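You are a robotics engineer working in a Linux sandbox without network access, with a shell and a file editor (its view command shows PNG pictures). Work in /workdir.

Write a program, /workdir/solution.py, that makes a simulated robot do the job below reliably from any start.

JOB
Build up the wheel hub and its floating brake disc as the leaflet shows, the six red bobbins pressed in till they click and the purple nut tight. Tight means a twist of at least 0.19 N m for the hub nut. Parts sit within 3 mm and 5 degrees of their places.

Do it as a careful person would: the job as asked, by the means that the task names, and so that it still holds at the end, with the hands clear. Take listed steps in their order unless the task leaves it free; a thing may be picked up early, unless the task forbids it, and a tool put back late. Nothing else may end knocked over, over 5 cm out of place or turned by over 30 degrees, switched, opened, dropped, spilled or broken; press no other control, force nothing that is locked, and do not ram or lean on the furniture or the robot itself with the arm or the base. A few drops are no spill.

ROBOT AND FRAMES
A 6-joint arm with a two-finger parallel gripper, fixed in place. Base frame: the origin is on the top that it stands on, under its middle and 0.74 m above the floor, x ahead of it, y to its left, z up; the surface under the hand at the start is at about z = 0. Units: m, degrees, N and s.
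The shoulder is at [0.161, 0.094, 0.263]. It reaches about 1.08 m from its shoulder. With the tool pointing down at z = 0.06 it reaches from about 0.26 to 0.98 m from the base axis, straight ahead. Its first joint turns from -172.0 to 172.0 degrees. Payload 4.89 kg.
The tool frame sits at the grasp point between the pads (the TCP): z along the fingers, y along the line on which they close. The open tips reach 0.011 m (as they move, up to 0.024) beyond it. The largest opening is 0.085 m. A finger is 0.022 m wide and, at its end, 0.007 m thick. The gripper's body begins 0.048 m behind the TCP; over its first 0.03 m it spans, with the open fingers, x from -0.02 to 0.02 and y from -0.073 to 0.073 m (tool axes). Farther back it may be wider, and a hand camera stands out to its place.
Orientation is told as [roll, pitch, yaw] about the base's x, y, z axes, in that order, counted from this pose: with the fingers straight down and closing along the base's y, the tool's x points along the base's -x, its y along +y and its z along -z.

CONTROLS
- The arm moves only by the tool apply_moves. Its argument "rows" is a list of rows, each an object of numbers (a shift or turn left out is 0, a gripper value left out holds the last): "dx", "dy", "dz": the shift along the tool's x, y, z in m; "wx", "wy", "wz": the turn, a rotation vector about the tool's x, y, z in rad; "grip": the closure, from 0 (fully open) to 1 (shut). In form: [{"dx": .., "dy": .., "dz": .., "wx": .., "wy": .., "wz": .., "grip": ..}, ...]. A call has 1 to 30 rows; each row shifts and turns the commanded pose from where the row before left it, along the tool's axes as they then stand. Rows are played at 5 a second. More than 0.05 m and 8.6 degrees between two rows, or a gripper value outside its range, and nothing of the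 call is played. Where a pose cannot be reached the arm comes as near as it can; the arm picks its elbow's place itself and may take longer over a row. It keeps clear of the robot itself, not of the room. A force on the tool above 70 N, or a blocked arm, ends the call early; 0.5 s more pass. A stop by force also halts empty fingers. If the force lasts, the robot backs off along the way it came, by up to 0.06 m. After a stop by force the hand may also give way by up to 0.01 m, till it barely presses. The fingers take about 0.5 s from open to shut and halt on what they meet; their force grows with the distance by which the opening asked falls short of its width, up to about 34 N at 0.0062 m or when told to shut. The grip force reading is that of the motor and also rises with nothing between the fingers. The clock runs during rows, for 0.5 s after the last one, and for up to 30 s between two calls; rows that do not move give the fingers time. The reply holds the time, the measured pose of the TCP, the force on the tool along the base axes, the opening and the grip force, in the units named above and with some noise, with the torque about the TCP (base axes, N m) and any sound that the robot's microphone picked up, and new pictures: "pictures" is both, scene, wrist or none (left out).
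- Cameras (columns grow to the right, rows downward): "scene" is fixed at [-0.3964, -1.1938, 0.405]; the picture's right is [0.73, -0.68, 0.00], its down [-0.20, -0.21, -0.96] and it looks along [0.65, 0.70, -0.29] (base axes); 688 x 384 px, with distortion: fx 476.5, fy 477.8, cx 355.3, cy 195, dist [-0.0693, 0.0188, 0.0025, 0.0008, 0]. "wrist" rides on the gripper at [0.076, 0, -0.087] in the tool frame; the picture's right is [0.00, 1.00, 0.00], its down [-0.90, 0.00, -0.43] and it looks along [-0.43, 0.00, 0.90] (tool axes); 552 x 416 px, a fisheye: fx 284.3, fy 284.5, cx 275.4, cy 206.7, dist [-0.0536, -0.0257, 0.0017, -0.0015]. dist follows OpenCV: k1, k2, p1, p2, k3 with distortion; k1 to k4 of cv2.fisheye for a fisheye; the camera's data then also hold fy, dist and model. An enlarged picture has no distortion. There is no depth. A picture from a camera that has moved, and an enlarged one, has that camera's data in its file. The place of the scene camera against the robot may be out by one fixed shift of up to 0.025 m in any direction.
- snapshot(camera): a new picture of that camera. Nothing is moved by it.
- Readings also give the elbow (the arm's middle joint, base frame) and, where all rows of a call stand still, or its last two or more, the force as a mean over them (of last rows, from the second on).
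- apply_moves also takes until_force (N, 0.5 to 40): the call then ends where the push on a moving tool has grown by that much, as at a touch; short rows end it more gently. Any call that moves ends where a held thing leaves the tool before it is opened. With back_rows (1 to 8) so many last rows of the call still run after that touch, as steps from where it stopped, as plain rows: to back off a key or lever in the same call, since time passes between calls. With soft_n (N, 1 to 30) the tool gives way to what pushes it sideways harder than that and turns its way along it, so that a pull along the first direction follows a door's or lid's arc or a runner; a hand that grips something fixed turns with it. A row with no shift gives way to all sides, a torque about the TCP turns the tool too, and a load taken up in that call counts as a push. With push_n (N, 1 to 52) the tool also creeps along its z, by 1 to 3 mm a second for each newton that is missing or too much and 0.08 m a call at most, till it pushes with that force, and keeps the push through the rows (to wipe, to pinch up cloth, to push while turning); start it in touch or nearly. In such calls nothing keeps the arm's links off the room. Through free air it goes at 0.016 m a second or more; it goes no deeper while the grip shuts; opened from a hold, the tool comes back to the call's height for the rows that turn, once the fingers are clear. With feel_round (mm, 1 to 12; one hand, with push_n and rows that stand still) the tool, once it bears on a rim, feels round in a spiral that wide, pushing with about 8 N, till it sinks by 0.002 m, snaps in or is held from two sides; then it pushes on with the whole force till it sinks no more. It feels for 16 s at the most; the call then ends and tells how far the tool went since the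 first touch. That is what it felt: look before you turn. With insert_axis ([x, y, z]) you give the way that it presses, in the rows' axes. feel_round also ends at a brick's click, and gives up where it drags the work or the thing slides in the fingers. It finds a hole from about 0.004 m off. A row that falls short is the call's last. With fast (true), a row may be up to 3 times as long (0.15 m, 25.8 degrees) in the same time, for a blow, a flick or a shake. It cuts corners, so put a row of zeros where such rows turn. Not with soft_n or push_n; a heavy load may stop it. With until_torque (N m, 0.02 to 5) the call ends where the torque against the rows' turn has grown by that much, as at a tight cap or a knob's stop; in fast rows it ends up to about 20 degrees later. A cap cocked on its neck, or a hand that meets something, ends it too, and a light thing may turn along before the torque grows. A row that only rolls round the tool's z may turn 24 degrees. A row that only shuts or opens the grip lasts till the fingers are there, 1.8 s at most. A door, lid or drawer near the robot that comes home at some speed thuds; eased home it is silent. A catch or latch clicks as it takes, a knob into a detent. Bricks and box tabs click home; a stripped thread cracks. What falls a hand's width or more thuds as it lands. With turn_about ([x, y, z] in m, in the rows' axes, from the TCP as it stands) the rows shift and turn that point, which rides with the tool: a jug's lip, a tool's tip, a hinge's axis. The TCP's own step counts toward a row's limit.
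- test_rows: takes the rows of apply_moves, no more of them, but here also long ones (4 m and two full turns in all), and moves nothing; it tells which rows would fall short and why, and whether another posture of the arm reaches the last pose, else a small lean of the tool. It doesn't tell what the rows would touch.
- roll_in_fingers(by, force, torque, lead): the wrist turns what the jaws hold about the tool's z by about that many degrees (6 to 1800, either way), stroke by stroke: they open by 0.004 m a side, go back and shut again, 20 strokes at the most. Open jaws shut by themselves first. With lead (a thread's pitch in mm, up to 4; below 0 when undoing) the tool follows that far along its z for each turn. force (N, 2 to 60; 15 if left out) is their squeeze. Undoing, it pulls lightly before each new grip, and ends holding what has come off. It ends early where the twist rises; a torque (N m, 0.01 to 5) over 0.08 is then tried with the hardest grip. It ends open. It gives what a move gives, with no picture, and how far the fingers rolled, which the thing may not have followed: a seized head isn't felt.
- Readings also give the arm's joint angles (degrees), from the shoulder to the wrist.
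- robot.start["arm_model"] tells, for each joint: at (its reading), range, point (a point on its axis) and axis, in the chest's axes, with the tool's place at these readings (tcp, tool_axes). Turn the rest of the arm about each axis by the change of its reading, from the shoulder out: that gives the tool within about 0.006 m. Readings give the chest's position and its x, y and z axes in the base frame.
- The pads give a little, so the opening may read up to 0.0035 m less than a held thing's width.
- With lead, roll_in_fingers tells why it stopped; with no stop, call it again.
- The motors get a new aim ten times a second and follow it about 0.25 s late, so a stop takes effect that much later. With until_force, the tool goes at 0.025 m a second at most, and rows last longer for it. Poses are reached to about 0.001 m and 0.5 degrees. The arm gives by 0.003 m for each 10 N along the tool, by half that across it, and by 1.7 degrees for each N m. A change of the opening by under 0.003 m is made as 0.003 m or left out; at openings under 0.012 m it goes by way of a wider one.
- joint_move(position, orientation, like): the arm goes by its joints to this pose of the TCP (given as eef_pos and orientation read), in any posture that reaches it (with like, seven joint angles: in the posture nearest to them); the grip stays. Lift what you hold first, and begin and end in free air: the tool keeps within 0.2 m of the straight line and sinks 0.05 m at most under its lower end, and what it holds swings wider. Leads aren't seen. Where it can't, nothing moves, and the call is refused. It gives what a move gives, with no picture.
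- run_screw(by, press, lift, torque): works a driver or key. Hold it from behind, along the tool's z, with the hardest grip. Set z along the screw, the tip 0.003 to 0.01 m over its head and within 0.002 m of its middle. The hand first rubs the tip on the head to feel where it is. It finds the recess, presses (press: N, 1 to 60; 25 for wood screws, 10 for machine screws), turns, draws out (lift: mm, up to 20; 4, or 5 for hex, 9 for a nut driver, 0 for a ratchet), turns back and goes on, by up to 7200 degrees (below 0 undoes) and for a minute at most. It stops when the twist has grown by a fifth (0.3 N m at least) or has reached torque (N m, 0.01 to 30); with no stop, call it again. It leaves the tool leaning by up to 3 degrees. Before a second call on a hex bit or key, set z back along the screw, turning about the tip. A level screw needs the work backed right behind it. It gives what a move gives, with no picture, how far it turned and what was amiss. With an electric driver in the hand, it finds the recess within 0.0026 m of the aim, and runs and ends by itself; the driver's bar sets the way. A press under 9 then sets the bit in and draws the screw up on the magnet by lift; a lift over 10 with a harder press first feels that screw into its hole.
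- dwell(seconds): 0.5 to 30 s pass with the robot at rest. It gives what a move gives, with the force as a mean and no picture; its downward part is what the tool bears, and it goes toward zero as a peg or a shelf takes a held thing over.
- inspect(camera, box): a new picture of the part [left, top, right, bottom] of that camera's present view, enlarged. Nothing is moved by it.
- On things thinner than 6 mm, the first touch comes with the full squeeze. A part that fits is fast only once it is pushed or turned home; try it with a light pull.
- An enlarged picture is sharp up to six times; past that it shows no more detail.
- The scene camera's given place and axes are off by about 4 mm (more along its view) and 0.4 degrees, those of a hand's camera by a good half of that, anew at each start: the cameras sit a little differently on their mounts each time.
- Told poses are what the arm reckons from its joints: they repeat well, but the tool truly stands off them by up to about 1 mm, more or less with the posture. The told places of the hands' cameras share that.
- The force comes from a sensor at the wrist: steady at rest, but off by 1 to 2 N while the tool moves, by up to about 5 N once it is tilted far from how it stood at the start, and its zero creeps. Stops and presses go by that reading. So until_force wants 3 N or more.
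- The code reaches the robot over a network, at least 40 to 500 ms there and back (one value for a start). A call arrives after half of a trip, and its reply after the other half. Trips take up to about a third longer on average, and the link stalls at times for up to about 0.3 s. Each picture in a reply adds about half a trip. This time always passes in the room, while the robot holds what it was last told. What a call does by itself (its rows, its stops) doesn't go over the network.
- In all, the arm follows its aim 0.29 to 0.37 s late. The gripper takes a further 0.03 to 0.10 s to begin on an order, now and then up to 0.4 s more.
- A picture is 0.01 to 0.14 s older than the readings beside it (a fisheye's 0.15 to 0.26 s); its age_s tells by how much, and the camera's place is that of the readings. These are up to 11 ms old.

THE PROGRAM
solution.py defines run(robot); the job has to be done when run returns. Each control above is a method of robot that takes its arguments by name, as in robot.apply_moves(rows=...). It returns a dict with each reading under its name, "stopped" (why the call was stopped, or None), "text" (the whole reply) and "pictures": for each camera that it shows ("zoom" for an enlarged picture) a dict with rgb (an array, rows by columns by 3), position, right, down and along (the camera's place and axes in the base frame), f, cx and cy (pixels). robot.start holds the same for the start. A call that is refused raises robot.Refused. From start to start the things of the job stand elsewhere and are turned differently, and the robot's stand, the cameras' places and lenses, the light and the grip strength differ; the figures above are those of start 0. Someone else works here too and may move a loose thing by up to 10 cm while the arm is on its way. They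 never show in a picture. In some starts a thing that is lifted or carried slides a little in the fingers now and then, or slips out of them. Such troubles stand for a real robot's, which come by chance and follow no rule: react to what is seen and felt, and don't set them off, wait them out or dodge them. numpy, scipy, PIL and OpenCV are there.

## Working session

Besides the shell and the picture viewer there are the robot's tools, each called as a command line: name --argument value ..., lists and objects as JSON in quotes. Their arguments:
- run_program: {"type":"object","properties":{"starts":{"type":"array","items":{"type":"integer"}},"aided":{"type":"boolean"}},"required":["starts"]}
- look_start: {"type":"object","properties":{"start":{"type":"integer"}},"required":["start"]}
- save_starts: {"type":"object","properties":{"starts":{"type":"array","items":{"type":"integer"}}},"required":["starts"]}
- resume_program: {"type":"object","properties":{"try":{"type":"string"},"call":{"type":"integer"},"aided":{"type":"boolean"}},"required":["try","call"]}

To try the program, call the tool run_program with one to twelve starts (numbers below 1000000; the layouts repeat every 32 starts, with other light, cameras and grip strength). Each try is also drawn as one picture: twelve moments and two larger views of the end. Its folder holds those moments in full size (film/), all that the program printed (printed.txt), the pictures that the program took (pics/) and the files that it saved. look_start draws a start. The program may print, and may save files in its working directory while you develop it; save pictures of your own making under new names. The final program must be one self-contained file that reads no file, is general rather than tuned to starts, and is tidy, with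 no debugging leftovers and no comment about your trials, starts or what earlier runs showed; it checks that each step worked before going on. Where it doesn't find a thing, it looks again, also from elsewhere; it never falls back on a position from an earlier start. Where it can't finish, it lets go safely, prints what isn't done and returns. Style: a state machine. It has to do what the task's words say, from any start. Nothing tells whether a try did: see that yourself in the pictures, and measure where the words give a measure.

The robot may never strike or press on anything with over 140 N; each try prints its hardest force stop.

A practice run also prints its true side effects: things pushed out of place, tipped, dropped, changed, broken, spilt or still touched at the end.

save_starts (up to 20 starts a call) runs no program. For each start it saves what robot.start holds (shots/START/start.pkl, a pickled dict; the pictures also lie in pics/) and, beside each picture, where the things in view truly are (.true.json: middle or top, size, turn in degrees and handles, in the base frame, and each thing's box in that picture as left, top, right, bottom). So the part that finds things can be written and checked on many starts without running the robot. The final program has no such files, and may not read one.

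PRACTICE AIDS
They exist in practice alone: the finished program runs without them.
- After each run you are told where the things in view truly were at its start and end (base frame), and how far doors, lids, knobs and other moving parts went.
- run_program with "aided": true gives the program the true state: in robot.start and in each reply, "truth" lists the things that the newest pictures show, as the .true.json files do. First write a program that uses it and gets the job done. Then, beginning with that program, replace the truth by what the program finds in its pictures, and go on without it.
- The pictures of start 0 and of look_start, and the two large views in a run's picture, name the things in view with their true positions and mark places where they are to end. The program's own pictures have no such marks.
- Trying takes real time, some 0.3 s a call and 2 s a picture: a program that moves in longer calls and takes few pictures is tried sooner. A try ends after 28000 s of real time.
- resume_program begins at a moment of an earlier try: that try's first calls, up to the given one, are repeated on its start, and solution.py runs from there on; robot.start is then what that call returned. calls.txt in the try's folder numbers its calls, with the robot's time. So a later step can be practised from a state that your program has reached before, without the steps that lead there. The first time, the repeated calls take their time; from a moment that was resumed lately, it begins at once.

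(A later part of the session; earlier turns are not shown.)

```bash
cd /workdir; cat my/src/i_assembly.py
```

```text
# ---------------------------------------------------------------------------------------------
# The job, as a state machine
# ---------------------------------------------------------------------------------------------

OVERVIEW = [(-0.2, 0.23), (0.08, 0.26), (0.02, -0.03), (-0.2, -0.06), (-0.18, -0.36), (0.15, -0.35)]   # from the hub
LOOKOUT_HEIGHT = 0.36
IN_HAND = np.array([3 * MM, 1 * MM, 1.5 * MM, 1.5, 4, 4])   # play of a held part: y is the closing line, z its axis
LAST_CHECKS = {CARRIER: (16 * MM,), DISC: (11 * MM, 6 * MM), BOBBIN: (15.5 * MM, 10.5 * MM)}    # heights over the seat
MOST_TRIES = 24             # at one step of the leaflet
MOST_HITCHES = 7
NUT_TORQUE, NUT_PITCH = 0.3, 1.5


def around(point, radius):
    return point + radius * np.vstack([np.eye(3), -np.eye(3)])


class Assembly:
    """Each state is a method that does one step, checks it and gives the next state."""

    def __init__(self, robot):
        self.robot, self.arm = robot, Arm(robot)
        self.bench, self.calibrated = None, False
        self.overviews, self.clues, self.shunned = [], [], []
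        self.part, self.fitting, self.errand = None, False, None
        self.berth, self.way_out, self.goal, self.grip_views = None, None, None, []
        self.tries = self.hitches = 0
        self.trouble = None

    def run(self):
        state = self.seek_hub
        while state:
            try:
                state = state()
            except (Hitch, self.robot.Refused) as hitch:
                print(f"Hitch in {state.__name__}: {hitch}")
                self.hitches += 1
                self.trouble = hitch
                if state == self.withdraw:
                    state = self.report
                elif self.hitches >= MOST_HITCHES:
                    state = self.withdraw
                else:
                    state = self.recover if self.bench else self.seek_hub

    # States: getting to know the bench

    def seek_hub(self):
        """Goes high over the table, to the side where the fixed camera shows the work, and finds the hub jig."""
        arm, seen = self.arm, spot_carrier(View(self.robot.start["pictures"]["scene"]))
        azimuth = heading(arm.tool.p if seen is None else seen) + (0, 20, -20)[self.hitches % 3]
        arm.travel(next(filter(arm.reaches, high_ways(arm.aim, azimuth)), [arm.aim]))
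        for out, yaw in itertools.product((0.42, 0.52), (0, 50, -50, 100, -100)):
            lookout = Pose(out * bearing_to(azimuth) + LOOKOUT_HEIGHT * Z, tool_axes(azimuth + yaw))
            if arm.reaches([lookout]):
                arm.travel([lookout])
                hub = find_hub(arm.wide_look(), 0.55 * bearing_to(azimuth))
                if hub:
                    self.bench = Bench(hub, {LEAFLET: hub @ LEAFLET_PLACE, BOARD: hub @ BOARD_PLACE})
                    return self.survey
        raise Hitch("the hub jig is not to be seen")

    def survey(self):
        """Looks over the whole table, each time from other sides."""
        bench, before = self.bench, self.overviews
        self.overviews = []
        for index, (x, y) in enumerate(OVERVIEW):
            taken = [view.tool for view in before[index:index + 1]]
            if self.go_to_view(bench.hub((x, y, 0)), 0.08, 0.4, (20, 6, 34), taken):
                self.overviews.append(self.arm.wide_look())
        if not self.overviews:
            raise Hitch("there is no way to look over the table")
        self.find_furniture()
        return self.take_stock if self.calibrated else self.calibrate

    def calibrate(self):
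        """Finds the hub jig exactly, and with it how the camera sits on the hand."""
        bench, views = self.bench, []
        for slants in ((44, 34), (6, 16), (44, 34), (6, 16), (26, 16)):
            if self.go_to_view(bench.hub(0.04 * Z), 0.06, 0.26, slants, [view.tool for view in views]):
                views.append(self.arm.close_look(bench.hub(HUB.outline[:, :3])))
        rough, _ = fit_shape(self.overviews, HUB, bench.hub, ON_A_LEVEL, windows=(6, 4, 2))
        hub, share = gauge_hub(views, rough, self.arm.mount)
        if len(views) < 3 or share < 0.45:
            raise Hitch("the hub jig did not show clearly")
        bench.hub, self.calibrated = hub, True
        self.find_furniture()
        return self.take_stock

    def take_stock(self):
        bench, views = self.bench, self.overviews
        known, bench.parts = bench.loose(), bench.fitted()
        clear, doubtful = find_loose_parts(views, bench, Counter(LEAFLET_ORDER[len(bench.parts):]))
        for found in clear:
            same = [part for part in known if part.shape is found.shape and part.examined
                    and level_distance(part.middle, found.middle) < 6 * MM]
            bench.parts.append(same[0] if same and same[0] not in bench.parts else found)
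        lost = [part for part in known
                if all(level_distance(part.middle, other.middle) > 0.015 for other in bench.loose(part.shape))]
        self.clues = lost + doubtful
        for disc in bench.loose(DISC):
            if DISC_REST not in bench.furniture:
                bench.furniture[DISC_REST] = find_disc_rest(views, disc.pose)[0]
        return self.choose

    # States: one part

    def choose(self):
        """Takes the leaflet's next part, or first one that the disc would cover."""
        bench, shape = self.bench, self.bench.next_shape
        if shape is None:
            return self.withdraw
        if not bench.loose(shape):
            return self.search
        crowding = [part for part in bench.loose()
                    if shape in (CARRIER, DISC) and part.shape not in (CARRIER, DISC) and bench.crowds_hub(part)]
        self.part = min(crowding or bench.loose(shape), key=lambda part: bench.from_hub(part.middle))
        self.fitting = not crowding
        return self.examine

    def search(self):
        """Looks closely at the places where the next part may be, as the look over the table has not shown it."""
        bench, shape = self.bench, self.bench.next_shape
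        for part in self.suspects(shape):
            found = self.measure(part, margin=(14 if shape is BOBBIN else 32) * MM)
            if found and all(math.dist(part.middle, other.middle) > 6 * MM for other in bench.parts):
                bench.parts.append(part)
                return self.choose
        raise Hitch(f"no {shape.name} is to be seen")

    def examine(self):
        self.count_try()
        if not self.measure(self.part):
            self.bench.blanks.append(Part(self.part.shape, self.part.pose))
            raise Hitch(f"the {self.part.shape.name} is not where it was seen")
        if self.fitting and self.bench.is_seated(self.part):
            return {BOBBIN: self.press, NUT: self.tighten}.get(self.part.shape, self.accept)
        return self.approach

    def approach(self):
        """Goes to the best grasp from which the part can be fitted, or else laid out better."""
        arm, bench, part = self.arm, self.bench, self.part
        spots = bench.free_spots(part)
        toppled = bool(part.pose.tilt > 40)
        errands = [Errand(part)] * (self.fitting and not toppled) + [Errand(part, spots)]
        if part.shape is BOBBIN:
            errands += [Errand(part, spots, righting=False)] * toppled + [Dragging(part)]
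        elif part.shape is DISC:
            errands.append(Towing(part))
        room = Room(bench, part)
        for errand in errands:
            for berth in itertools.islice(errand.grasps(room, arm.aim), 6):
                if self.go_to(berth.hover, berth.opening, then=[berth.tool]):
                    self.errand, self.berth = errand, berth
                    return self.pick
        neighbours = sorted((other for other in bench.loose() if other is not part),
                            key=lambda other: math.dist(other.middle, part.middle) - other.shape.radius)
        for other in neighbours[:3]:
            if any(next(errand.grasps(Room(bench, part, other), arm.aim), None) for errand in errands):
                if not other.examined and other.shape is BOBBIN and self.measure(other):
                    return self.approach
                self.part, self.fitting = other, False
                return self.examine
        raise Hitch(f"there is no way to take the {part.shape.name}")

    def pick(self):
        arm, part, berth, errand = self.arm, self.part, self.berth, self.errand
        room, tip = Room(self.bench, part), tip_reach(part.shape.width) * Z
        centre = berth.tool(tip) if part.shape is DISC else part.middle
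        view = arm.close_look(around(centre, part.shape.radius + 8 * MM))
        pose, share = refit([view], part.shape, part.pose, ON_A_LEVEL * [1, 1, 0, 0, 0, 0.1], room.solids)
        if share < GOOD_FIT or pose.distance_to(part.pose) > 3 * MM:
            raise Hitch(f"the {part.shape.name} is no longer where it was")
        tool, part.pose = berth.tool.shifted(pose.p - part.pose.p), pose
        arm.align(tool.shifted(berth.back), tip, 1 * MM)
        arm.feel_to(tool, tip, 5)
        if math.dist(arm.tool(tip), tool(tip)) < 2.5 * MM:
            arm.align(tool, tip, 0.7 * MM)
            arm.set_opening(0)
            load = errand.load(arm.tool)
            path = errand.way_out(room, load) or errand.way_out(room, errand.load(tool))
            if path and abs(arm.opening - part.shape.width + 1 * MM) < errand.width_play:
                arm.load, self.way_out = load, path
                return {Towing: self.tow, Dragging: self.drag}.get(type(errand), self.lift)
            arm.set_opening(berth.opening)
        arm.travel([berth.hover])
        part.examined = False
        raise Hitch(f"the fingers did not get hold of the {part.shape.name}")

    def lift(self):
        self.arm.travel(self.way_out)
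        return self.carry

    def tow(self):
        """Brings the disc onto a prop, where the fingers can reach past its rim. If they lose it, it only settles."""
        arm, load = self.arm, self.arm.load
        try:
            arm.travel(self.way_out)
            arm.play([load.tipped(arm.aim, -a) for a in np.arange(0.5, TOWING_TILT - 2, 0.5)], until_force=4)
        except Hitch as hitch:
            print(f"Towing ended early: {hitch}")
        if arm.load:
            self.let_go_here(load)
        else:
            self.back_off()
        return self.examine

    def drag(self):
        self.arm.travel(self.way_out)
        self.leave_beneath()
        return self.examine

    def carry(self):
        """Brings the part over its goal and sees how it then sits in the fingers."""
        arm, room = self.arm, Room(self.bench, self.part)
        for _ in range(3):
            for self.goal, self.berth in itertools.islice(self.errand.placings(room, arm.load, arm.aim), 8):
                if self.go_to(self.berth.hover, then=[self.berth.tool]):
                    break
            else:
                raise Hitch(f"there is no way to put the {self.part.shape.name} down")
            if not self.check_grip():
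                return self.lower if self.errand.spots is None else self.park
        raise Hitch(f"the {self.part.shape.name} keeps shifting in the fingers")

    def lower(self):
        """Lowers the part into its place by feel. A bobbin is only let go once it is well inside its hole."""
        arm, part, goal, load = self.arm, self.part, self.goal, self.arm.load
        degrees = 0.5 if part.shape in (CARRIER, DISC) else 2.0

        def over(height):
            return load.tool_for(goal.shifted(height * Z)), load.grip.p

        arm.align(*over(self.berth.back[2]), (0.9 if part.shape in (BOBBIN, DISC) else 0.45) * MM, degrees)
        for index, height in enumerate(LAST_CHECKS.get(part.shape, ())):
            self.slide_down(*over(height))
            if index == 0 and part.shape is not CARRIER:
                goal = self.sight(goal)
            arm.align(*over(height), (1 if part.shape is CARRIER else 0.45) * MM, degrees)
        if self.slide_down(*over(5.5 * MM)):
            self.slide_down(*over(-1.5 * MM), force=5, pace=0.7 * MM, slack=4 * MM)
        part.pose, part.examined = arm.tool @ load.grip, part.shape is BOBBIN
        if part.shape is not BOBBIN:
            self.let_go()
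            return self.examine
        if part.pose.p[2] > goal.p[2] + 3.6 * MM:
            arm.travel([self.berth.hover])
            self.count_try()
            return self.carry
        self.let_go()
        part.pose = goal
        return self.press

    def park(self):
        """Sets the part down on the table, or goes for another spot if something is in the way."""
        if self.touch_down():
            self.let_go()
            return self.choose
        self.arm.travel([self.berth.hover])
        self.errand.spots = [spot for spot in self.errand.spots if level_distance(spot, self.goal.p) > 0.02]
        return self.carry

    def press(self):
        """Presses a bobbin with the shut fingertips, harder and harder until it clicks."""
        arm, part = self.arm, self.part
        seat = min(self.bench.seats(BOBBIN), key=part.pose.distance_to).shifted(-BOBBIN.travel * Z)
        head = np.r_[part.pose.p[:2], seat.p[2] + BOBBIN.height]
        room, here = Room(self.bench, part), posture(arm.aim).yaw
        tools = [Pose(head + tip_reach(0) * Z, tool_axes(yaw)) for yaw in range(0, 360, 15)]
        tools = [tool for tool in tools if posture(tool).strain < 0.8 and room.for_hand(tool, 0.03) > 4 * MM]
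        for tool in sorted(tools, key=lambda tool: abs(posture(tool).yaw - here))[:4]:
            if self.go_to(tool.shifted(0.016 * Z), 0, then=[tool]):
                break
        else:
            raise Hitch("there is no way to press the bobbin")
        above, resting, arm.heard = arm.aim, arm.force[2], ""
        arm.align(above, tip_reach(0) * Z, 0.8 * MM)
        arm.feel(-0.019 * Z, 4, pace=1.5 * MM)
        while "snap" not in arm.heard and arm.force[2] - resting < 48 and arm.aim.p[2] > tool.p[2] - 0.025:
            deeper = arm.aim.shifted(-9 / STIFFNESS * Z)
            arm.play([arm.aim.toward(deeper, 0.5)] + [deeper] * REST_ROWS)
        clicked = "snap" in arm.heard and arm.tool.p[2] < tool.p[2] + 2 * MM
        arm.travel([above])
        if clicked or self.measure(part) and self.bench.is_seated(part) and part.pose.p[2] < seat.p[2] + 0.6 * MM:
            return self.accept
        return self.examine

    def tighten(self):
        """Rolls the nut down in the fingers until it takes the torque, and sees that it has come down."""
        arm, part = self.arm, self.part
        home = self.bench.stack_top
        frames = [flat_pose([*home[:2], part.pose.p[2] + 4 * MM], yaw) for yaw in range(0, 360, 10)]
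        tools = [grasp_tool(frame, 0, NUT.width) for frame in frames]
        tool = min(tools, key=lambda tool: abs(posture(tool).yaw - heading(home) + 15))
        if not self.go_to(tool.shifted(HOVER * Z), NUT.width + 0.014, then=[tool]):
            raise Hitch("there is no way to turn the nut")
        arm.feel_to(tool, 0 * Z, 5)
        arm.align(tool, tip_reach(NUT.width) * Z, 0.6 * MM)
        for _ in range(3):
            stopped = arm.note(self.robot.roll_in_fingers(by=1800, force=15, torque=NUT_TORQUE, lead=NUT_PITCH))
            if stopped or arm.tool.p[2] < tool.p[2] - NUT.travel - 1 * MM:
                break
        arm.aim = arm.tool
        arm.travel([arm.aim.shifted(HOVER * Z)])
        part.pose = part.pose.shifted((arm.tool.p[2] - HOVER - tool.p[2]) * Z)
        if stopped and "torque" in stopped and self.measure(part) and part.pose.p[2] < home[2] + 2 * MM:
            return self.accept
        return self.examine

    def accept(self):
        self.part.fitted = True
        self.tries = self.hitches = 0
        return self.choose

    # States: trouble, and the end

    def recover(self):
        """Clears the hand and looks again. As long as the hub jig has not been borne out, its place is doubted too."""
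        self.back_off()
        if self.calibrated:
            return self.survey
        self.arm.feel(max(0, LOOKOUT_HEIGHT - self.arm.tool.p[2]) * Z, 15)
        self.bench, self.arm.mount[:] = None, 0
        return self.seek_hub

    def withdraw(self):
        """Leaves the hand empty, open and well clear of the work."""
        if self.bench:
            self.back_off()
            self.go_to_view(self.bench.hub(-0.08 * X), 0.05, 0.42, (25, 10))
        return self.report

    def report(self):
        left = LEAFLET_ORDER[len(self.bench.fitted()) if self.bench else 0:]
        if left:
            print(f"Not finished: {self.trouble}. Not fitted: {', '.join(shape.name for shape in left)}.")
        else:
            print("The hub is built up: all six bobbins have clicked and the nut is tight.")

    # Steps that several states share

    def count_try(self):
        self.tries += 1
        if self.tries > MOST_TRIES:
            self.hitches = MOST_HITCHES
            raise Hitch(f"the {self.part.shape.name} would not go in place")

    def go_to(self, tool, opening=None, then=()):
        """Travels to a tool pose from which the poses in then are in reach. Gives whether it found a way."""
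        arm = self.arm
        narrowest = arm.opening if arm.load else min(arm.opening, opening)
        room = Room(self.bench, arm.load and arm.load.part)
        for path in itertools.islice(room.routes(arm.aim, tool, narrowest, arm.load), 3):
            if arm.reaches(path[1:] + list(then)):
                if not arm.load:
                    arm.set_opening(narrowest)
                arm.travel(path[1:])
                if not arm.load:
                    arm.set_opening(opening)
                return True
        return False

    def go_to_view(self, target, radius, distance, slants, taken=(), subject=None):
        """Goes where the camera shows a place well, shunning poses on the way to which the arm was once stopped."""
        options = Room(self.bench, subject).viewpoints(self.arm.aim, target, radius, distance, slants, taken)
        options = (tool for tool in options if all(tool.distance_to(other) > 0.08 for other in self.shunned))
        for tool in itertools.islice(options, 6):
            self.shunned.append(tool)
            arrived = self.go_to(tool, WIDE_OPEN)
            self.shunned.pop()
            if arrived:
                return True
        return False

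    def find_furniture(self):
        bench = self.bench
        for shape, expected in list(bench.furniture.items()):
            near = flat_pose([*expected.p[:2], bench.level], expected.yaw)
            pose, share = find_furniture(self.overviews, shape, near, STAND)
            if share > GOOD_FIT:
                bench.furniture[shape] = pose

    def suspects(self, shape):
        """Guesses at a missing part: where its colour shows or it was, in its own place, or under the disc."""
        bench = self.bench
        if shape not in (DISC, BOBBIN):
            yield from find_strays(self.overviews, bench, shape)
        yield from (part for part in self.clues if part.shape is shape)
        if shape is not BOBBIN:
            yield Part(shape, bench.seats(shape)[0])
        for a in range(0, 360, 60) if bench.fitted(DISC) else ():
            if self.go_to_view(bench.hub(0.085 * bearing_to(a)), 0.01, 0.25, (50, 58, 42)):
                clear, doubtful = find_loose_parts([self.arm.wide_look()], bench, {shape: 2})
                yield from filter(bench.crowds_hub, clear + doubtful)

    def measure(self, part, margin=14 * MM):
        """Finds a part's pose from two sides, and from more if those do not show it clearly. Gives whether it did."""
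        bench, shape, views = self.bench, part.shape, []
        distance = 0.17 + max(0, shape.radius - 0.04) * 1.7
        slants = (42, 52, 30, 60) if shape is BOBBIN else (28, 42, 14)
        heights = bench.heights_at(part)
        places = [part.middle] + [np.r_[part.middle[:2], z] for z in heights if bench.on_spindle(part)]
        extent = np.vstack([around(place, shape.radius + margin) for place in places])
        part.examined = False
        for _ in range(3):
            if self.go_to_view(part.middle, shape.radius, distance, slants, [view.tool for view in views], part):
                views.append(self.arm.close_look(extent))
            if len(views) >= 2:
                pose, share = recognise(views, shape, part.pose, heights, bench.solids(part))
                if share > GOOD_FIT:
                    part.pose, part.examined = flat_pose(pose.p, pose.yaw) if pose.tilt < 1.2 else pose, True
                    break
        return part.examined

    def check_grip(self, also=()):
        """Looks how the part sits in the fingers. Gives whether it has shifted much, and keeps the views."""
        arm, shape = self.arm, self.part.shape
        expected = arm.tool @ arm.load.grip
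        centre = arm.tool(8 * MM * Z) if shape is DISC else expected(shape.height / 2 * Z)
        self.grip_views = [arm.close_look(np.vstack([around(centre, shape.radius + 8 * MM), *also]))]
        if shape is DISC:
            self.grip_views.append(arm.wide_look())
        across = unit(np.cross(arm.tool.R[:, 1], expected.axis))
        axes = np.array([across, np.cross(expected.axis, across), expected.axis]).T
        play = IN_HAND * [1, 1, 1, 1, 1, shape.period > 0]
        pose, share = refit(self.grip_views, shape, expected, play, self.bench.solids(self.part), axes)
        if share < GOOD_FIT:
            raise Hitch(f"the {shape.name} does not sit well in the fingers")
        arm.load.grip = arm.tool.inverse() @ pose
        return pose.distance_to(expected) > 3 * MM or angle_between(pose.axis, expected.axis) > 3

    def sight(self, goal):
        """Corrects a goal from one look at both the held part and what it is to go into."""
        bench, arm = self.bench, self.arm
        if self.part.shape is BOBBIN:
            (mate,), shape, depth_play = bench.fitted(DISC), HOLE, 0
            expected = flat_pose([*goal.p[:2], mate.pose.p[2] + 4 * MM])
        else:
            (mate,), shape, depth_play = bench.fitted(CARRIER), CARRIER, 1 * MM
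            expected = mate.pose
        self.check_grip(also=[around(expected.p, 8 * MM)] if shape is HOLE else [])
        solids = bench.solids(self.part, mate) + placed(self.part.shape.solids, arm.tool @ arm.load.grip)
        play = np.array([10 * MM, 10 * MM, depth_play, 0, 0, 0])
        pose, share = fit_shape(self.grip_views, shape, expected, play, solids, windows=(2.2, 1.5, 0.9, 0.6))
        return goal.shifted((pose.p - expected.p) * [1, 1, 0]) if share > GOOD_FIT else goal

    def slide_down(self, target, point, force=7, pace=4 * MM, slack=0.5 * MM):
        """Lowers the held part, rubbing round for the way in where it catches. Gives whether it got there."""
        arm, resting = self.arm, self.arm.force
        for radius in (1 * MM, 1.4 * MM, 2 * MM, None):
            drop = min(0, (target(point) - arm.tool(point))[2])
            if not arm.feel(drop * Z, force, pace) or (arm.tool(point) - target(point))[2] < slack:
                return True
            if radius:
                yielding = np.clip((arm.force - resting) * [1, 1, 0] / (2 * STIFFNESS), -MM, MM)
                centre = arm.aim.shifted(yielding - 1 * MM * Z)
                arm.play([centre.shifted(radius * bearing_to(a)) for a in range(0, 390, 30)] + [centre] * REST_ROWS)
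        return False

    def let_go(self):
        arm = self.arm
        arm.set_opening(self.berth.opening)
        arm.load = None
        arm.travel([arm.aim.shifted(self.berth.back + (self.berth.tool.p[2] - arm.aim.p[2]) * Z)])

    def let_go_here(self, load):
        load.part.pose, load.part.examined = self.arm.tool @ load.grip, False
        self.berth = Berth(self.arm.aim, max(load.width, load.part.shape.width) + 8 * MM, HOVER * Z, 0)
        self.let_go()

    def touch_down(self):
        """Lowers the held part onto its spot on the table. Gives whether it got there."""
        arm, load = self.arm, self.arm.load
        target = load.tool_for(self.goal)
        arm.align(target.shifted(self.berth.back), load.grip.p, 2 * MM)
        if not arm.feel_to(target.shifted(4 * MM * Z), load.grip.p, 5, pace=3 * MM):
            arm.feel_to(target.shifted(-1.5 * MM * Z), load.grip.p, 4, pace=0.7 * MM)
        load.part.pose, load.part.examined = arm.tool @ load.grip, False
        return load.part.pose.p[2] < self.goal.p[2] + 4 * MM

    def back_off(self):
        """Frees the hand of what it holds, and takes it up by the freest of a few straight ways."""
        arm = self.arm
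        if arm.load:
            self.set_down()
        if arm.tool.p[2] < self.bench.level + 0.2:
            room, outward = Room(self.bench, self.part), unit((arm.tool.p - BASE_AXIS) * [1, 1, 0])
            ways = 0.07 * unit(np.array([Z, Z - arm.tool.axis, -arm.tool.axis, outward + 0.3 * Z]))
            arm.feel(max(ways, key=lambda way: sum(min(room.for_hand(arm.aim.shifted(share * way), arm.opening), 4 * MM)
                                                   for share in (0.1, 0.3, 0.6, 1))), 15, pace=5 * MM)

    def set_down(self):
        """Puts the held part on a free spot. The disc, or a part that sticks, is left on what lies beneath it."""
        arm, load, part = self.arm, self.arm.load, self.arm.load.part
        if part.shape is not DISC and not arm.feel(max(0, self.bench.lift_over(arm.tool @ load.grip)) * Z, 15):
            room, spots = Room(self.bench, part), self.bench.free_spots(part)
            for errand in (Errand(part, spots), Errand(part, spots, righting=False)):
                for self.goal, self.berth in itertools.islice(errand.placings(room, load, arm.aim), 6):
                    if self.go_to(self.berth.hover, then=[self.berth.tool]):
                        self.touch_down()
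                        return self.let_go()
        self.leave_beneath()

    def leave_beneath(self):
        """Lowers the held part until it bears on something, and lets go."""
        arm, load = self.arm, self.arm.load
        force, arm.load = 11 if load.part.shape is DISC else 4, None
        while arm.aim.p[2] > self.bench.level and not arm.feel(-0.03 * Z, force, pace=2 * MM):
            continue
        self.let_go_here(load)


def run(robot):
    Assembly(robot).run()
```

```bash
cd /workdir; ls runs | tail -15; grep -n -v "^ *$" runs/061_start367/dev.txt | cut -c1-190 | sed -n 1,260p
```

```text
060_start361
060_start362
060_start363
061_start364
061_start365
061_start366
061_start367
061_start368
061_start369
061_start370
061_start371
061_start372
061_start373
061_start374
061_start375
1:#0 0s seek_hub 
2:#5 7s survey 
3:#23 35s calibrate 
4:   hub (330.1,-411.3,0.0)y-0.1t0.0 mount [ 3.1  0.2 -1.9] [-0.05 -0.01  0.17]
5:#40 80s take_stock 
6:   carr[322,-553,0] brak[256,-141,22] bobb[252,-677,0] bobb[330,-675,0] bobb[36,-385,0] bobb[320,-301,0] bobb[436,-331,0] bobb[262,-339,0] toot[438,-404,0] bear[489,-852,0] bear[323,-735,0
7:   leaflet (161.4,0.3,0.0)y-0.0t0.0 bobbin board (-149.2,0.7,0.0)y0.1t0.0 disc rest (-74.2,269.9,-0.0)y82.4t0.0
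8:#40 80s examine bobbin
9:   rec bobb (263.2,-341.7,7.6)y0.0t0.1 d=[1.1,-2.4,7.6] a=0.1 s=0.94
10:#47 111s approach bobbin
11:   park lean 0 yaw -120 open 31 cost 6
12:   ref bobb (263.2,-341.6,7.6)y-0.0t0.0 d=[-0.0,0.0,0.0] a=0.0 s=0.75
13:#54 125s carry bobbin
14:   ref bobb (411.7,-231.1,28.9)y-0.0t0.4 d=[1.0,-0.3,0.1] a=0.4 s=0.88
15:#57 130s park bobbin
16:      #59 p=[0.4104, -0.2311, 0.036] F=[0.1, 0.1, 0.3] M=[-0.05, 0.04, -0.01] stopped in row 11: the force on the tool changed by as much as was ask
17:   left at (411.0,-231.5,-0.3)y-0.0t0.4 goal (410.5,-231.4,0.0)y-0.0t0.0
18:#61 140s examine toothed ring
19:   rec toot (437.7,-404.3,0.1)y-0.7t0.1 d=[-0.5,-0.0,0.1] a=0.1 s=0.97
20:#68 152s approach toothed ring
21:   park lean 0 yaw 29 open 72 cost 0
22:   ref toot (437.6,-404.6,0.1)y-0.7t0.0 d=[-0.1,-0.3,0.0] a=0.0 s=0.98
23:#75 166s carry toothed ring
24:   ref toot (430.0,-691.4,30.3)y-1.4t0.1 d=[-0.1,-0.3,-0.2] a=0.1 s=0.98
25:#78 172s park toothed ring
26:   left at (429.5,-691.9,-0.2)y-1.4t0.1 goal (429.5,-691.5,0.0)y-0.7t0.0
27:#82 181s examine bobbin
28:   rec bobb (320.0,-302.4,-0.5)y-0.0t0.0 d=[-0.1,-1.2,-0.5] a=0.0 s=0.89
29:#91 202s approach bobbin
30:   park lean 0 yaw -135 open 31 cost 0
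31:   ref bobb (320.0,-302.7,-0.5)y0.0t0.0 d=[0.0,-0.3,0.0] a=0.0 s=0.79
32:#99 217s carry bobbin
33:      #101 p=[0.4516, -0.1308, 0.0922] F=[0.3, -0.1, -0.3] M=[-0.02, 0.04, 0.02] stopped in row 16: the held thing left the tool; the commanded pose is
34:Hitch in carry: the bobbin slipped out of the fingers
35:#102 222s recover bobbin
36:#103 227s survey bobbin
37:#122 256s take_stock bobbin
38:   carr[320,-554,0] brak[255,-142,22] bobb[252,-679,0] bobb[328,-675,0] bobb[38,-387,0] bobb[436,-331,0] bobb[410,-233,0] bobb[462,-141,0] toot[428,-692,0] bear[488,-853,0] bear[321,-736,
39:   leaflet (163.2,0.1,0.0)y0.1t0.0 bobbin board (-151.0,0.2,0.0)y0.1t0.0 disc rest (-76.4,268.9,0.0)y82.1t0.0
40:#122 256s examine bobbin
41:   rec bobb (436.6,-331.1,-0.6)y0.0t0.1 d=[0.6,0.2,-0.6] a=0.1 s=0.89
42:#128 281s approach bobbin
43:   park lean 0 yaw -105 open 31 cost 0
44:   ref bobb (436.8,-331.3,-0.6)y0.0t0.0 d=[0.2,-0.2,0.0] a=0.0 s=0.84
45:#135 295s carry bobbin
46:      #137 p=[0.549, -0.113, 0.1366] F=[0.0, -0.4, -0.2] M=[0.03, -0.02, 0.0] stopped in row 19: the held thing left the tool; the commanded pose is heard: thud
47:Hitch in carry: the bobbin slipped out of the fingers
48:#138 301s recover bobbin
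49:#139 305s survey bobbin
50:#158 333s take_stock bobbin
51:   carr[322,-553,0] brak[257,-141,22] bobb[252,-677,0] bobb[330,-675,0] bobb[36,-385,0] bobb[412,-231,0] bobb[576,-143,0] bobb[464,-139,0] toot[430,-692,0] bear[490,-853,0] bear[323,-735,
52:   leaflet (161.5,0.4,0.0)y-0.0t0.0 bobbin board (-149.0,0.7,0.0)y0.1t0.0 disc rest (-74.2,270.0,0.0)y82.3t0.0
53:#158 333s examine carrier
54:   rec carr (321.5,-553.5,-0.1)y23.2t0.1 d=[-0.3,-0.2,-0.1] a=0.1 s=0.92
55:#164 358s approach carrier
56:   fit lean 0 yaw -187 open 68 cost 0
57:   ref carr (321.8,-553.7,-0.1)y23.2t0.0 d=[0.4,-0.1,0.0] a=0.0 s=0.76
58:#171 370s carry carrier
59:   ref carr (330.4,-410.9,120.0)y30.0t0.2 d=[0.2,-0.5,0.3] a=0.2 s=0.70
60:#174 375s lower carrier
61:      #179 p=[0.33, -0.4103, 0.067] F=[0.0, 0.4, -2.2] M=[-0.07, -0.02, 0.01] stopped in row 13: the force on the tool changed by as much as was ask
62:   left at (330.3,-411.1,36.6)y30.0t0.2 goal (330.1,-411.3,36.0)y29.9t0.0
63:#181 392s examine carrier
64:   rec carr (329.9,-411.3,35.7)y30.0t0.3 d=[-0.4,-0.2,-0.8] a=0.5 s=0.91
65:#188 400s examine brake disc
66:   rec brak (255.8,-141.9,22.2)y-29.8t0.1 d=[-0.8,-0.8,0.1] a=0.1 s=1.00
67:#195 419s approach brake disc
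68:   fit lean 0 yaw -270 open 40 cost 0
69:   ref brak (255.7,-142.1,22.2)y-29.8t0.0 d=[-0.1,-0.2,0.0] a=0.0 s=0.83
70:#203 433s carry brake disc
71:   ref brak (330.8,-412.5,119.6)y-209.5t0.4 d=[0.5,-1.9,-0.1] a=0.4 s=0.94
72:#219 463s lower brake disc
73:   ref brak (330.2,-411.5,52.6)y-210.0t0.3 d=[-0.1,-0.1,0.1] a=0.1 s=0.93
74:   sight [-0.53  0.51  0.  ]
75:      #235 p=[0.2428, -0.4093, 0.0561] F=[0.1, 0.9, -4.6] M=[-0.14, 0.45, -0.04] stopped in row 7: the force on the tool changed by as much as was aske
76:      #237 p=[0.2427, -0.4092, 0.0531] F=[-0.5, 0.9, -3.3] M=[-0.21, 0.18, -0.01] stopped in row 9: the force on the tool changed by as much as was aske
77:   left at (330.3,-410.9,41.2)y-210.0t0.0 goal (330.1,-411.3,41.0)y-210.0t0.0
78:#239 499s examine brake disc
79:   rec brak (330.0,-411.1,41.0)y-210.0t0.2 d=[-0.3,-0.2,-0.1] a=0.2 s=0.97
80:#246 508s examine bobbin
81:   rec bobb (410.9,-232.1,-0.6)y-0.0t0.1 d=[-1.1,-0.8,-0.6] a=0.1 s=0.93
82:#253 520s approach bobbin
83:   fit lean 0 yaw -75 open 31 cost 0
84:   ref bobb (411.2,-231.8,-0.6)y0.0t0.0 d=[0.3,0.3,0.0] a=0.0 s=0.74
85:#265 540s carry bobbin
86:   ref bobb (331.2,-348.5,67.3)y0.0t0.1 d=[0.3,0.5,0.8] a=0.1 s=0.78
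87:#268 544s lower bobbin
88:   ref bobb (329.8,-348.7,52.3)y0.0t0.1 d=[0.0,-0.0,-0.1] a=0.0 s=0.88
89:   sight [0.11 0.27 0.  ]
90:      #275 p=[0.3299, -0.3476, 0.0724] F=[0.2, 0.5, 0.5] M=[-0.09, 0.03, 0.01] stopped in row 11: the force on the tool changed by as much as was ask
91:   left at (330.1,-347.9,36.4)y0.0t0.0 goal (330.0,-348.1,36.4)y0.0t0.0
92:#277 559s press bobbin
93:      #281 p=[0.3301, -0.3479, 0.0797] F=[0.1, 0.7, 0.9] M=[-0.15, 0.01, -0.01] stopped in row 13: the force on the tool changed by as much as was ask
94:      #285 p=[0.3303, -0.348, 0.0782] F=[-3.3, 9.4, 34.0] M=[0.08, 0.09, -0.03]  heard: snap
95:#286 574s examine bobbin
96:   rec bobb (329.7,-675.1,-0.7)y0.0t0.1 d=[-0.4,0.2,-0.7] a=0.1 s=0.91
97:#293 587s approach bobbin
98:   fit lean 0 yaw -150 open 31 cost 0
99:   ref bobb (329.8,-675.3,-0.7)y0.0t0.0 d=[0.1,-0.2,0.0] a=0.0 s=0.71
100:#300 600s carry bobbin
101:   ref bobb (330.7,-475.7,65.7)y15.0t0.6 d=[0.2,-0.9,0.0] a=0.4 s=0.89
102:#303 606s lower bobbin
103:   ref bobb (330.6,-474.7,51.8)y15.0t0.6 d=[0.3,-0.2,-0.4] a=0.3 s=0.87
104:   sight [ 0.3 -0.2  0. ]
105:      #315 p=[0.33, -0.4731, 0.0719] F=[0.2, 0.6, 1.2] M=[-0.12, 0.02, 0.03] stopped in row 14: the force on the tool changed by as much as was ask
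106:   left at (330.2,-474.3,36.4)y15.0t0.0 goal (329.9,-474.1,36.4)y15.0t0.0
107:#317 628s press bobbin
108:      #321 p=[0.33, -0.4747, 0.08] F=[0.3, 0.8, 1.0] M=[-0.14, 0.06, 0.01] stopped in row 14: the force on the tool changed by as much as was ask
109:      #324 p=[0.3297, -0.4748, 0.0782] F=[-3.4, 5.4, 23.6] M=[-0.04, 0.13, 0.02]  heard: snap
110:#325 641s examine bobbin
111:   rec bobb (251.8,-678.2,-0.9)y0.0t0.1 d=[-0.3,-0.9,-0.9] a=0.1 s=0.90
112:#332 653s approach bobbin
113:   fit lean 0 yaw -60 open 31 cost 0
114:   ref bobb (251.9,-678.2,-0.9)y0.0t0.0 d=[0.1,-0.0,0.0] a=0.0 s=0.81
115:#341 668s carry bobbin
116:   ref bobb (384.6,-442.7,65.4)y0.0t0.3 d=[0.1,0.1,-0.1] a=0.0 s=0.80
117:#344 674s lower bobbin
118:   ref bobb (385.0,-442.3,52.8)y0.0t0.4 d=[0.0,-0.0,0.1] a=0.3 s=0.79
119:   sight [0.11 0.02 0.  ]
120:      #351 p=[0.3843, -0.4433, 0.0728] F=[0.3, 1.0, 0.6] M=[-0.15, 0.06, 0.0] stopped in row 12: the force on the tool changed by as much as was ask
121:   left at (384.6,-442.7,36.4)y0.0t0.0 goal (384.5,-442.7,36.4)y0.0t0.0
122:#353 689s press bobbin
123:      #357 p=[0.3847, -0.4421, 0.0798] F=[0.6, 0.9, 0.8] M=[-0.16, 0.1, 0.02] stopped in row 13: the force on the tool changed by as much as was ask
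124:      #361 p=[0.3845, -0.4427, 0.0783] F=[-3.1, 9.2, 31.2] M=[0.05, 0.23, 0.0]  heard: snap
125:#362 704s examine bobbin
126:   rec bobb (39.9,-388.2,-0.3)y0.0t0.1 d=[3.8,-2.9,-0.3] a=0.1 s=0.92
127:#371 721s approach bobbin
128:   park lean 30 yaw -180 open 31 cost 0
129:   ref bobb (40.1,-388.0,-0.3)y0.0t0.0 d=[0.2,0.2,0.0] a=0.0 s=0.92
130:#378 739s carry bobbin
131:   ref bobb (149.7,-631.7,30.0)y0.0t0.4 d=[0.4,-0.7,0.1] a=0.4 s=0.96
132:#381 744s park bobbin
133:   left at (149.5,-630.5,-0.5)y0.1t0.3 goal (149.6,-630.9,0.0)y0.0t0.0
134:#385 753s examine bobbin
135:   rec bobb (148.8,-630.6,-0.7)y0.0t0.1 d=[-0.7,-0.1,-0.1] a=0.3 s=0.92
136:#392 763s approach bobbin
137:   fit lean 0 yaw -105 open 31 cost 0
138:   ref bobb (149.0,-630.5,-0.7)y0.0t0.0 d=[0.2,0.1,0.0] a=0.0 s=0.77
139:#400 778s carry bobbin
140:   ref bobb (274.4,-442.0,66.3)y0.0t0.4 d=[0.7,0.4,0.5] a=0.3 s=0.80
141:#403 783s lower bobbin
142:   ref bobb (275.9,-442.2,52.0)y0.0t0.8 d=[-0.0,-0.2,-0.9] a=0.5 s=0.79
143:   sight [0.21 1.03 0.  ]
144:      #418 p=[0.2746, -0.4421, 0.0731] F=[0.1, 0.7, 0.7] M=[-0.15, 0.05, 0.0] stopped in row 12: the force on the tool changed by as much as was ask
145:   left at (275.6,-441.6,36.4)y0.0t0.0 goal (275.4,-442.6,36.4)y0.0t0.0
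146:#420 809s press bobbin
147:      #424 p=[0.2754, -0.4413, 0.08] F=[0.6, 1.5, 0.8] M=[-0.23, 0.08, 0.0] stopped in row 13: the force on the tool changed by as much as was ask
148:      #427 p=[0.2753, -0.4416, 0.0783] F=[-3.4, 5.7, 23.4] M=[-0.04, 0.19, 0.06]  heard: snap
149:#428 822s examine bobbin
150:   rec bobb (451.4,-135.4,8.5)y-16.9t89.6 d=[-12.7,3.9,8.5] a=89.6 s=0.87
151:#435 836s approach bobbin
152:   park lean 0 yaw -20 open 31 cost 0
153:   ref bobb (451.6,-135.1,8.5)y-17.7t89.6 d=[0.2,0.4,0.0] a=0.8 s=0.83
154:#445 859s carry bobbin
155:   ref bobb (489.8,-91.7,38.4)y-20.8t90.0 d=[-0.4,-0.6,-0.7] a=1.1 s=0.97
156:#448 862s park bobbin
157:      #450 p=[0.505, -0.0965, 0.0264] F=[0.5, 1.0, 0.8] M=[-0.16, 0.07, 0.02] stopped in row 9: the force on the tool changed by as much as was aske
158:   left at (491.2,-91.7,8.3)y-20.8t90.0 goal (490.8,-91.6,8.4)y-17.7t89.6
159:#452 871s examine bobbin
160:   rec bobb (491.2,-90.6,9.9)y-26.0t94.2 d=[0.0,1.1,1.5] a=5.3 s=0.60
161:#459 882s approach bobbin
162:   park lean 0 yaw -24 open 31 cost 0
163:   ref bobb (490.9,-91.6,9.9)y-22.8t94.2 d=[-0.3,-1.0,0.0] a=3.2 s=0.67
164:#467 901s carry bobbin
165:   ref bobb (450.4,-91.0,38.3)y-23.6t90.5 d=[-0.2,0.0,-1.2] a=4.7 s=0.97
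166:   ref bobb (450.4,-91.0,39.2)y-23.7t90.5 d=[-0.0,-0.1,-0.1] a=0.1 s=0.98
167:#473 908s park bobbin
168:   left at (450.7,-90.9,8.5)y-23.7t90.5 goal (450.8,-91.5,8.5)y-23.5t90.4
169:#477 917s examine bobbin
170:   rec bobb (450.9,-91.6,7.8)y-4.6t85.0 d=[0.2,-0.6,-0.7] a=6.6 s=0.55
171:#484 930s approach bobbin
172:   park lean 0 yaw -20 open 31 cost 0
173:   ref bobb (450.6,-91.0,7.8)y-8.5t85.0 d=[-0.3,0.6,0.0] a=3.9 s=0.59
174:#493 951s carry bobbin
175:   ref bobb (490.6,-50.2,38.8)y-21.9t90.6 d=[-0.6,0.1,0.8] a=6.5 s=0.98
176:   ref bobb (490.5,-50.2,39.0)y-22.5t90.8 d=[-0.2,0.1,0.4] a=0.3 s=1.00
177:#499 957s park bobbin
178:      #501 p=[0.506, -0.0566, 0.0263] F=[0.9, 1.3, 0.8] M=[-0.19, 0.16, -0.01] stopped in row 12: the force on the tool changed by as much as was ask
179:   left at (491.3,-51.8,9.1)y-22.5t90.8 goal (490.9,-51.6,8.7)y-22.2t90.7
180:#503 966s examine bobbin
181:   rec bobb (563.8,-141.1,4.1)y-8.9t66.8 d=[-12.2,2.1,4.1] a=66.8 s=0.90
182:#510 977s approach bobbin
183:   park lean 30 yaw -15 open 31 cost 12
184:   ref bobb (563.4,-140.8,4.1)y-8.8t66.8 d=[-0.5,0.3,0.0] a=0.1 s=0.86
185:#519 998s carry bobbin
186:   ref bobb (591.0,-91.8,34.6)y-9.1t67.8 d=[-0.0,-0.3,0.0] a=1.2 s=1.00
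187:#522 1000s park bobbin
188:      #524 p=[0.5996, -0.0938, 0.03] F=[0.5, 1.3, 0.7] M=[-0.2, 0.07, -0.06] stopped in row 9: the force on the tool changed by as much as was aske
189:   left at (591.0,-92.0,4.0)y-9.1t67.8 goal (590.8,-91.8,3.9)y-8.8t66.8
190:#526 1009s examine bobbin
191:   rec bobb (492.9,-48.8,10.3)y-143.7t94.8 d=[1.6,3.0,1.2] a=5.8 s=0.49
192:   rec bobb (492.8,-50.1,8.6)y-20.0t90.1 d=[1.5,1.7,-0.5] a=0.7 s=0.89
193:#537 1033s approach bobbin
194:   park lean 0 yaw -20 open 31 cost 0
195:   ref bobb (492.6,-50.2,8.6)y-20.1t90.1 d=[-0.2,-0.1,0.0] a=0.2 s=0.86
196:#544 1050s carry bobbin
197:   ref bobb (471.4,-11.6,39.3)y-19.9t90.1 d=[-0.0,-0.2,0.0] a=0.3 s=0.97
198:#547 1053s park bobbin
199:      #549 p=[0.4858, -0.0165, 0.0258] F=[0.7, 1.0, 1.5] M=[-0.18, 0.12, 0.02] stopped in row 9: the force on the tool changed by as much as was aske
200:   left at (471.4,-11.5,8.3)y-19.9t90.1 goal (471.0,-11.6,8.5)y-20.1t90.1
201:#551 1062s examine bobbin
202:   rec bobb (591.3,-92.0,3.8)y-7.2t67.5 d=[0.3,0.0,-0.1] a=0.4 s=0.91
203:#558 1072s approach bobbin
204:   park lean 0 yaw -15 open 31 cost 0
205:   ref bobb (591.4,-92.1,3.8)y-7.2t67.5 d=[0.2,-0.1,0.0] a=0.0 s=0.91
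206:#568 1092s carry bobbin
207:   ref bobb (550.4,-91.5,33.2)y-7.2t67.9 d=[-0.3,-0.5,-0.1] a=0.4 s=0.95
208:#571 1095s park bobbin
209:   left at (550.3,-91.7,3.8)y-7.2t67.9 goal (550.8,-91.8,4.0)y-7.2t67.5
210:#575 1105s examine bobbin
211:   rec bobb (550.1,-91.6,3.9)y-12.5t67.6 d=[-0.2,0.2,0.1] a=0.3 s=0.91
212:#582 1115s approach bobbin
213:   park lean 0 yaw -15 open 31 cost 0
214:   ref bobb (550.1,-91.6,3.9)y-12.6t67.6 d=[-0.0,-0.0,0.0] a=0.0 s=0.87
215:#594 1138s carry bobbin
216:   ref bobb (510.2,-111.7,34.0)y-12.3t67.7 d=[-0.0,-0.3,0.1] a=0.3 s=0.93
217:#597 1141s park bobbin
218:      #599 p=[0.5244, -0.1153, 0.0267] F=[0.4, 0.3, 0.9] M=[-0.08, 0.07, 0.0] stopped in row 11: the force on the tool changed by as much as was ask
219:   left at (510.5,-111.8,4.0)y-12.3t67.7 goal (510.7,-111.7,4.0)y-12.6t67.6
220:#601 1151s examine bobbin
221:   rec bobb (510.7,-112.2,3.6)y7.0t67.6 d=[0.3,-0.4,-0.4] a=0.2 s=0.91
222:#608 1161s approach bobbin
223:   park lean 8 yaw -195 open 31 cost 0
224:   ref bobb (510.4,-112.0,3.6)y7.0t67.6 d=[-0.3,0.2,0.0] a=0.0 s=0.81
225:#618 1182s carry bobbin
226:   ref bobb (452.3,-114.5,33.2)y-248.1t2.9 d=[1.0,-3.5,2.8] a=2.7 s=0.78
227:   ref bobb (450.8,-111.2,32.6)y-248.2t0.6 d=[0.1,-0.1,0.3] a=0.4 s=0.79
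228:#626 1196s park bobbin
229:      #628 p=[0.444, -0.1235, 0.0235] F=[1.3, 1.8, -3.3] M=[0.39, -0.11, -0.06] stopped in row 7: the force on the tool changed by as much as was aske
230:   left at (451.2,-111.2,3.0)y-248.2t0.6 goal (450.7,-111.5,1.8)y-248.2t0.0
231:#630 1204s examine bobbin
232:   rec bobb (451.0,-109.0,-0.6)y0.0t0.1 d=[-0.2,2.2,-3.6] a=0.7 s=0.90
233:#638 1222s approach bobbin
234:   fit lean 0 yaw 60 open 31 cost 0
235:   ref bobb (451.3,-108.8,-0.6)y0.0t0.0 d=[0.3,0.2,0.0] a=0.0 s=0.82
236:#646 1236s carry bobbin
237:   ref bobb (383.9,-380.4,65.7)y0.0t0.5 d=[0.4,-0.4,-0.3] a=0.5 s=0.84
238:#649 1242s lower bobbin
239:   ref bobb (384.2,-380.0,52.0)y0.0t0.5 d=[-0.2,-0.2,0.4] a=0.2 s=0.86
240:   sight [ 0.22 -0.34  0.  ]
241:   left at (384.8,-380.0,36.4)y0.0t0.0 goal (384.6,-379.7,36.4)y0.0t0.0
242:#667 1270s press bobbin
243:      #672 p=[0.3846, -0.3801, 0.0798] F=[0.2, 1.0, 1.3] M=[-0.17, 0.06, 0.02] stopped in row 13: the force on the tool changed by as much as was ask
244:      #675 p=[0.3846, -0.3806, 0.0782] F=[-3.3, 7.7, 24.8] M=[0.03, 0.19, 0.01]  heard: snap
245:#676 1284s examine bobbin
246:   rec bobb (473.6,-5.8,8.5)y-20.5t90.2 d=[2.2,5.8,0.2] a=0.4 s=0.85
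247:#684 1300s approach bobbin
248:   park lean 0 yaw -20 open 31 cost 0
249:   ref bobb (473.6,-5.8,8.5)y-20.4t90.2 d=[-0.0,-0.0,0.0] a=0.1 s=0.81
250:#691 1315s carry bobbin
251:   ref bobb (450.7,28.2,40.1)y-20.9t90.5 d=[-0.3,-0.3,0.2] a=0.4 s=0.97
252:#694 1318s park bobbin
253:      #696 p=[0.4657, 0.0229, 0.025] F=[0.6, 0.6, 1.1] M=[-0.14, 0.06, 0.01] stopped in row 11: the force on the tool changed by as much as was ask
254:   left at (451.1,27.7,8.5)y-20.9t90.5 goal (451.0,28.5,8.5)y-20.4t90.2
255:#698 1328s examine bobbin
256:   rec bobb (454.0,35.1,8.3)y-19.9t90.0 d=[3.0,7.4,-0.2] a=0.6 s=0.86
257:#705 1340s approach bobbin
258:   park lean 0 yaw -20 open 31 cost 0
259:   ref bobb (454.0,35.1,8.3)y-20.2t90.0 d=[-0.0,0.0,0.0] a=0.3 s=0.85
260:#713 1358s carry bobbin
```

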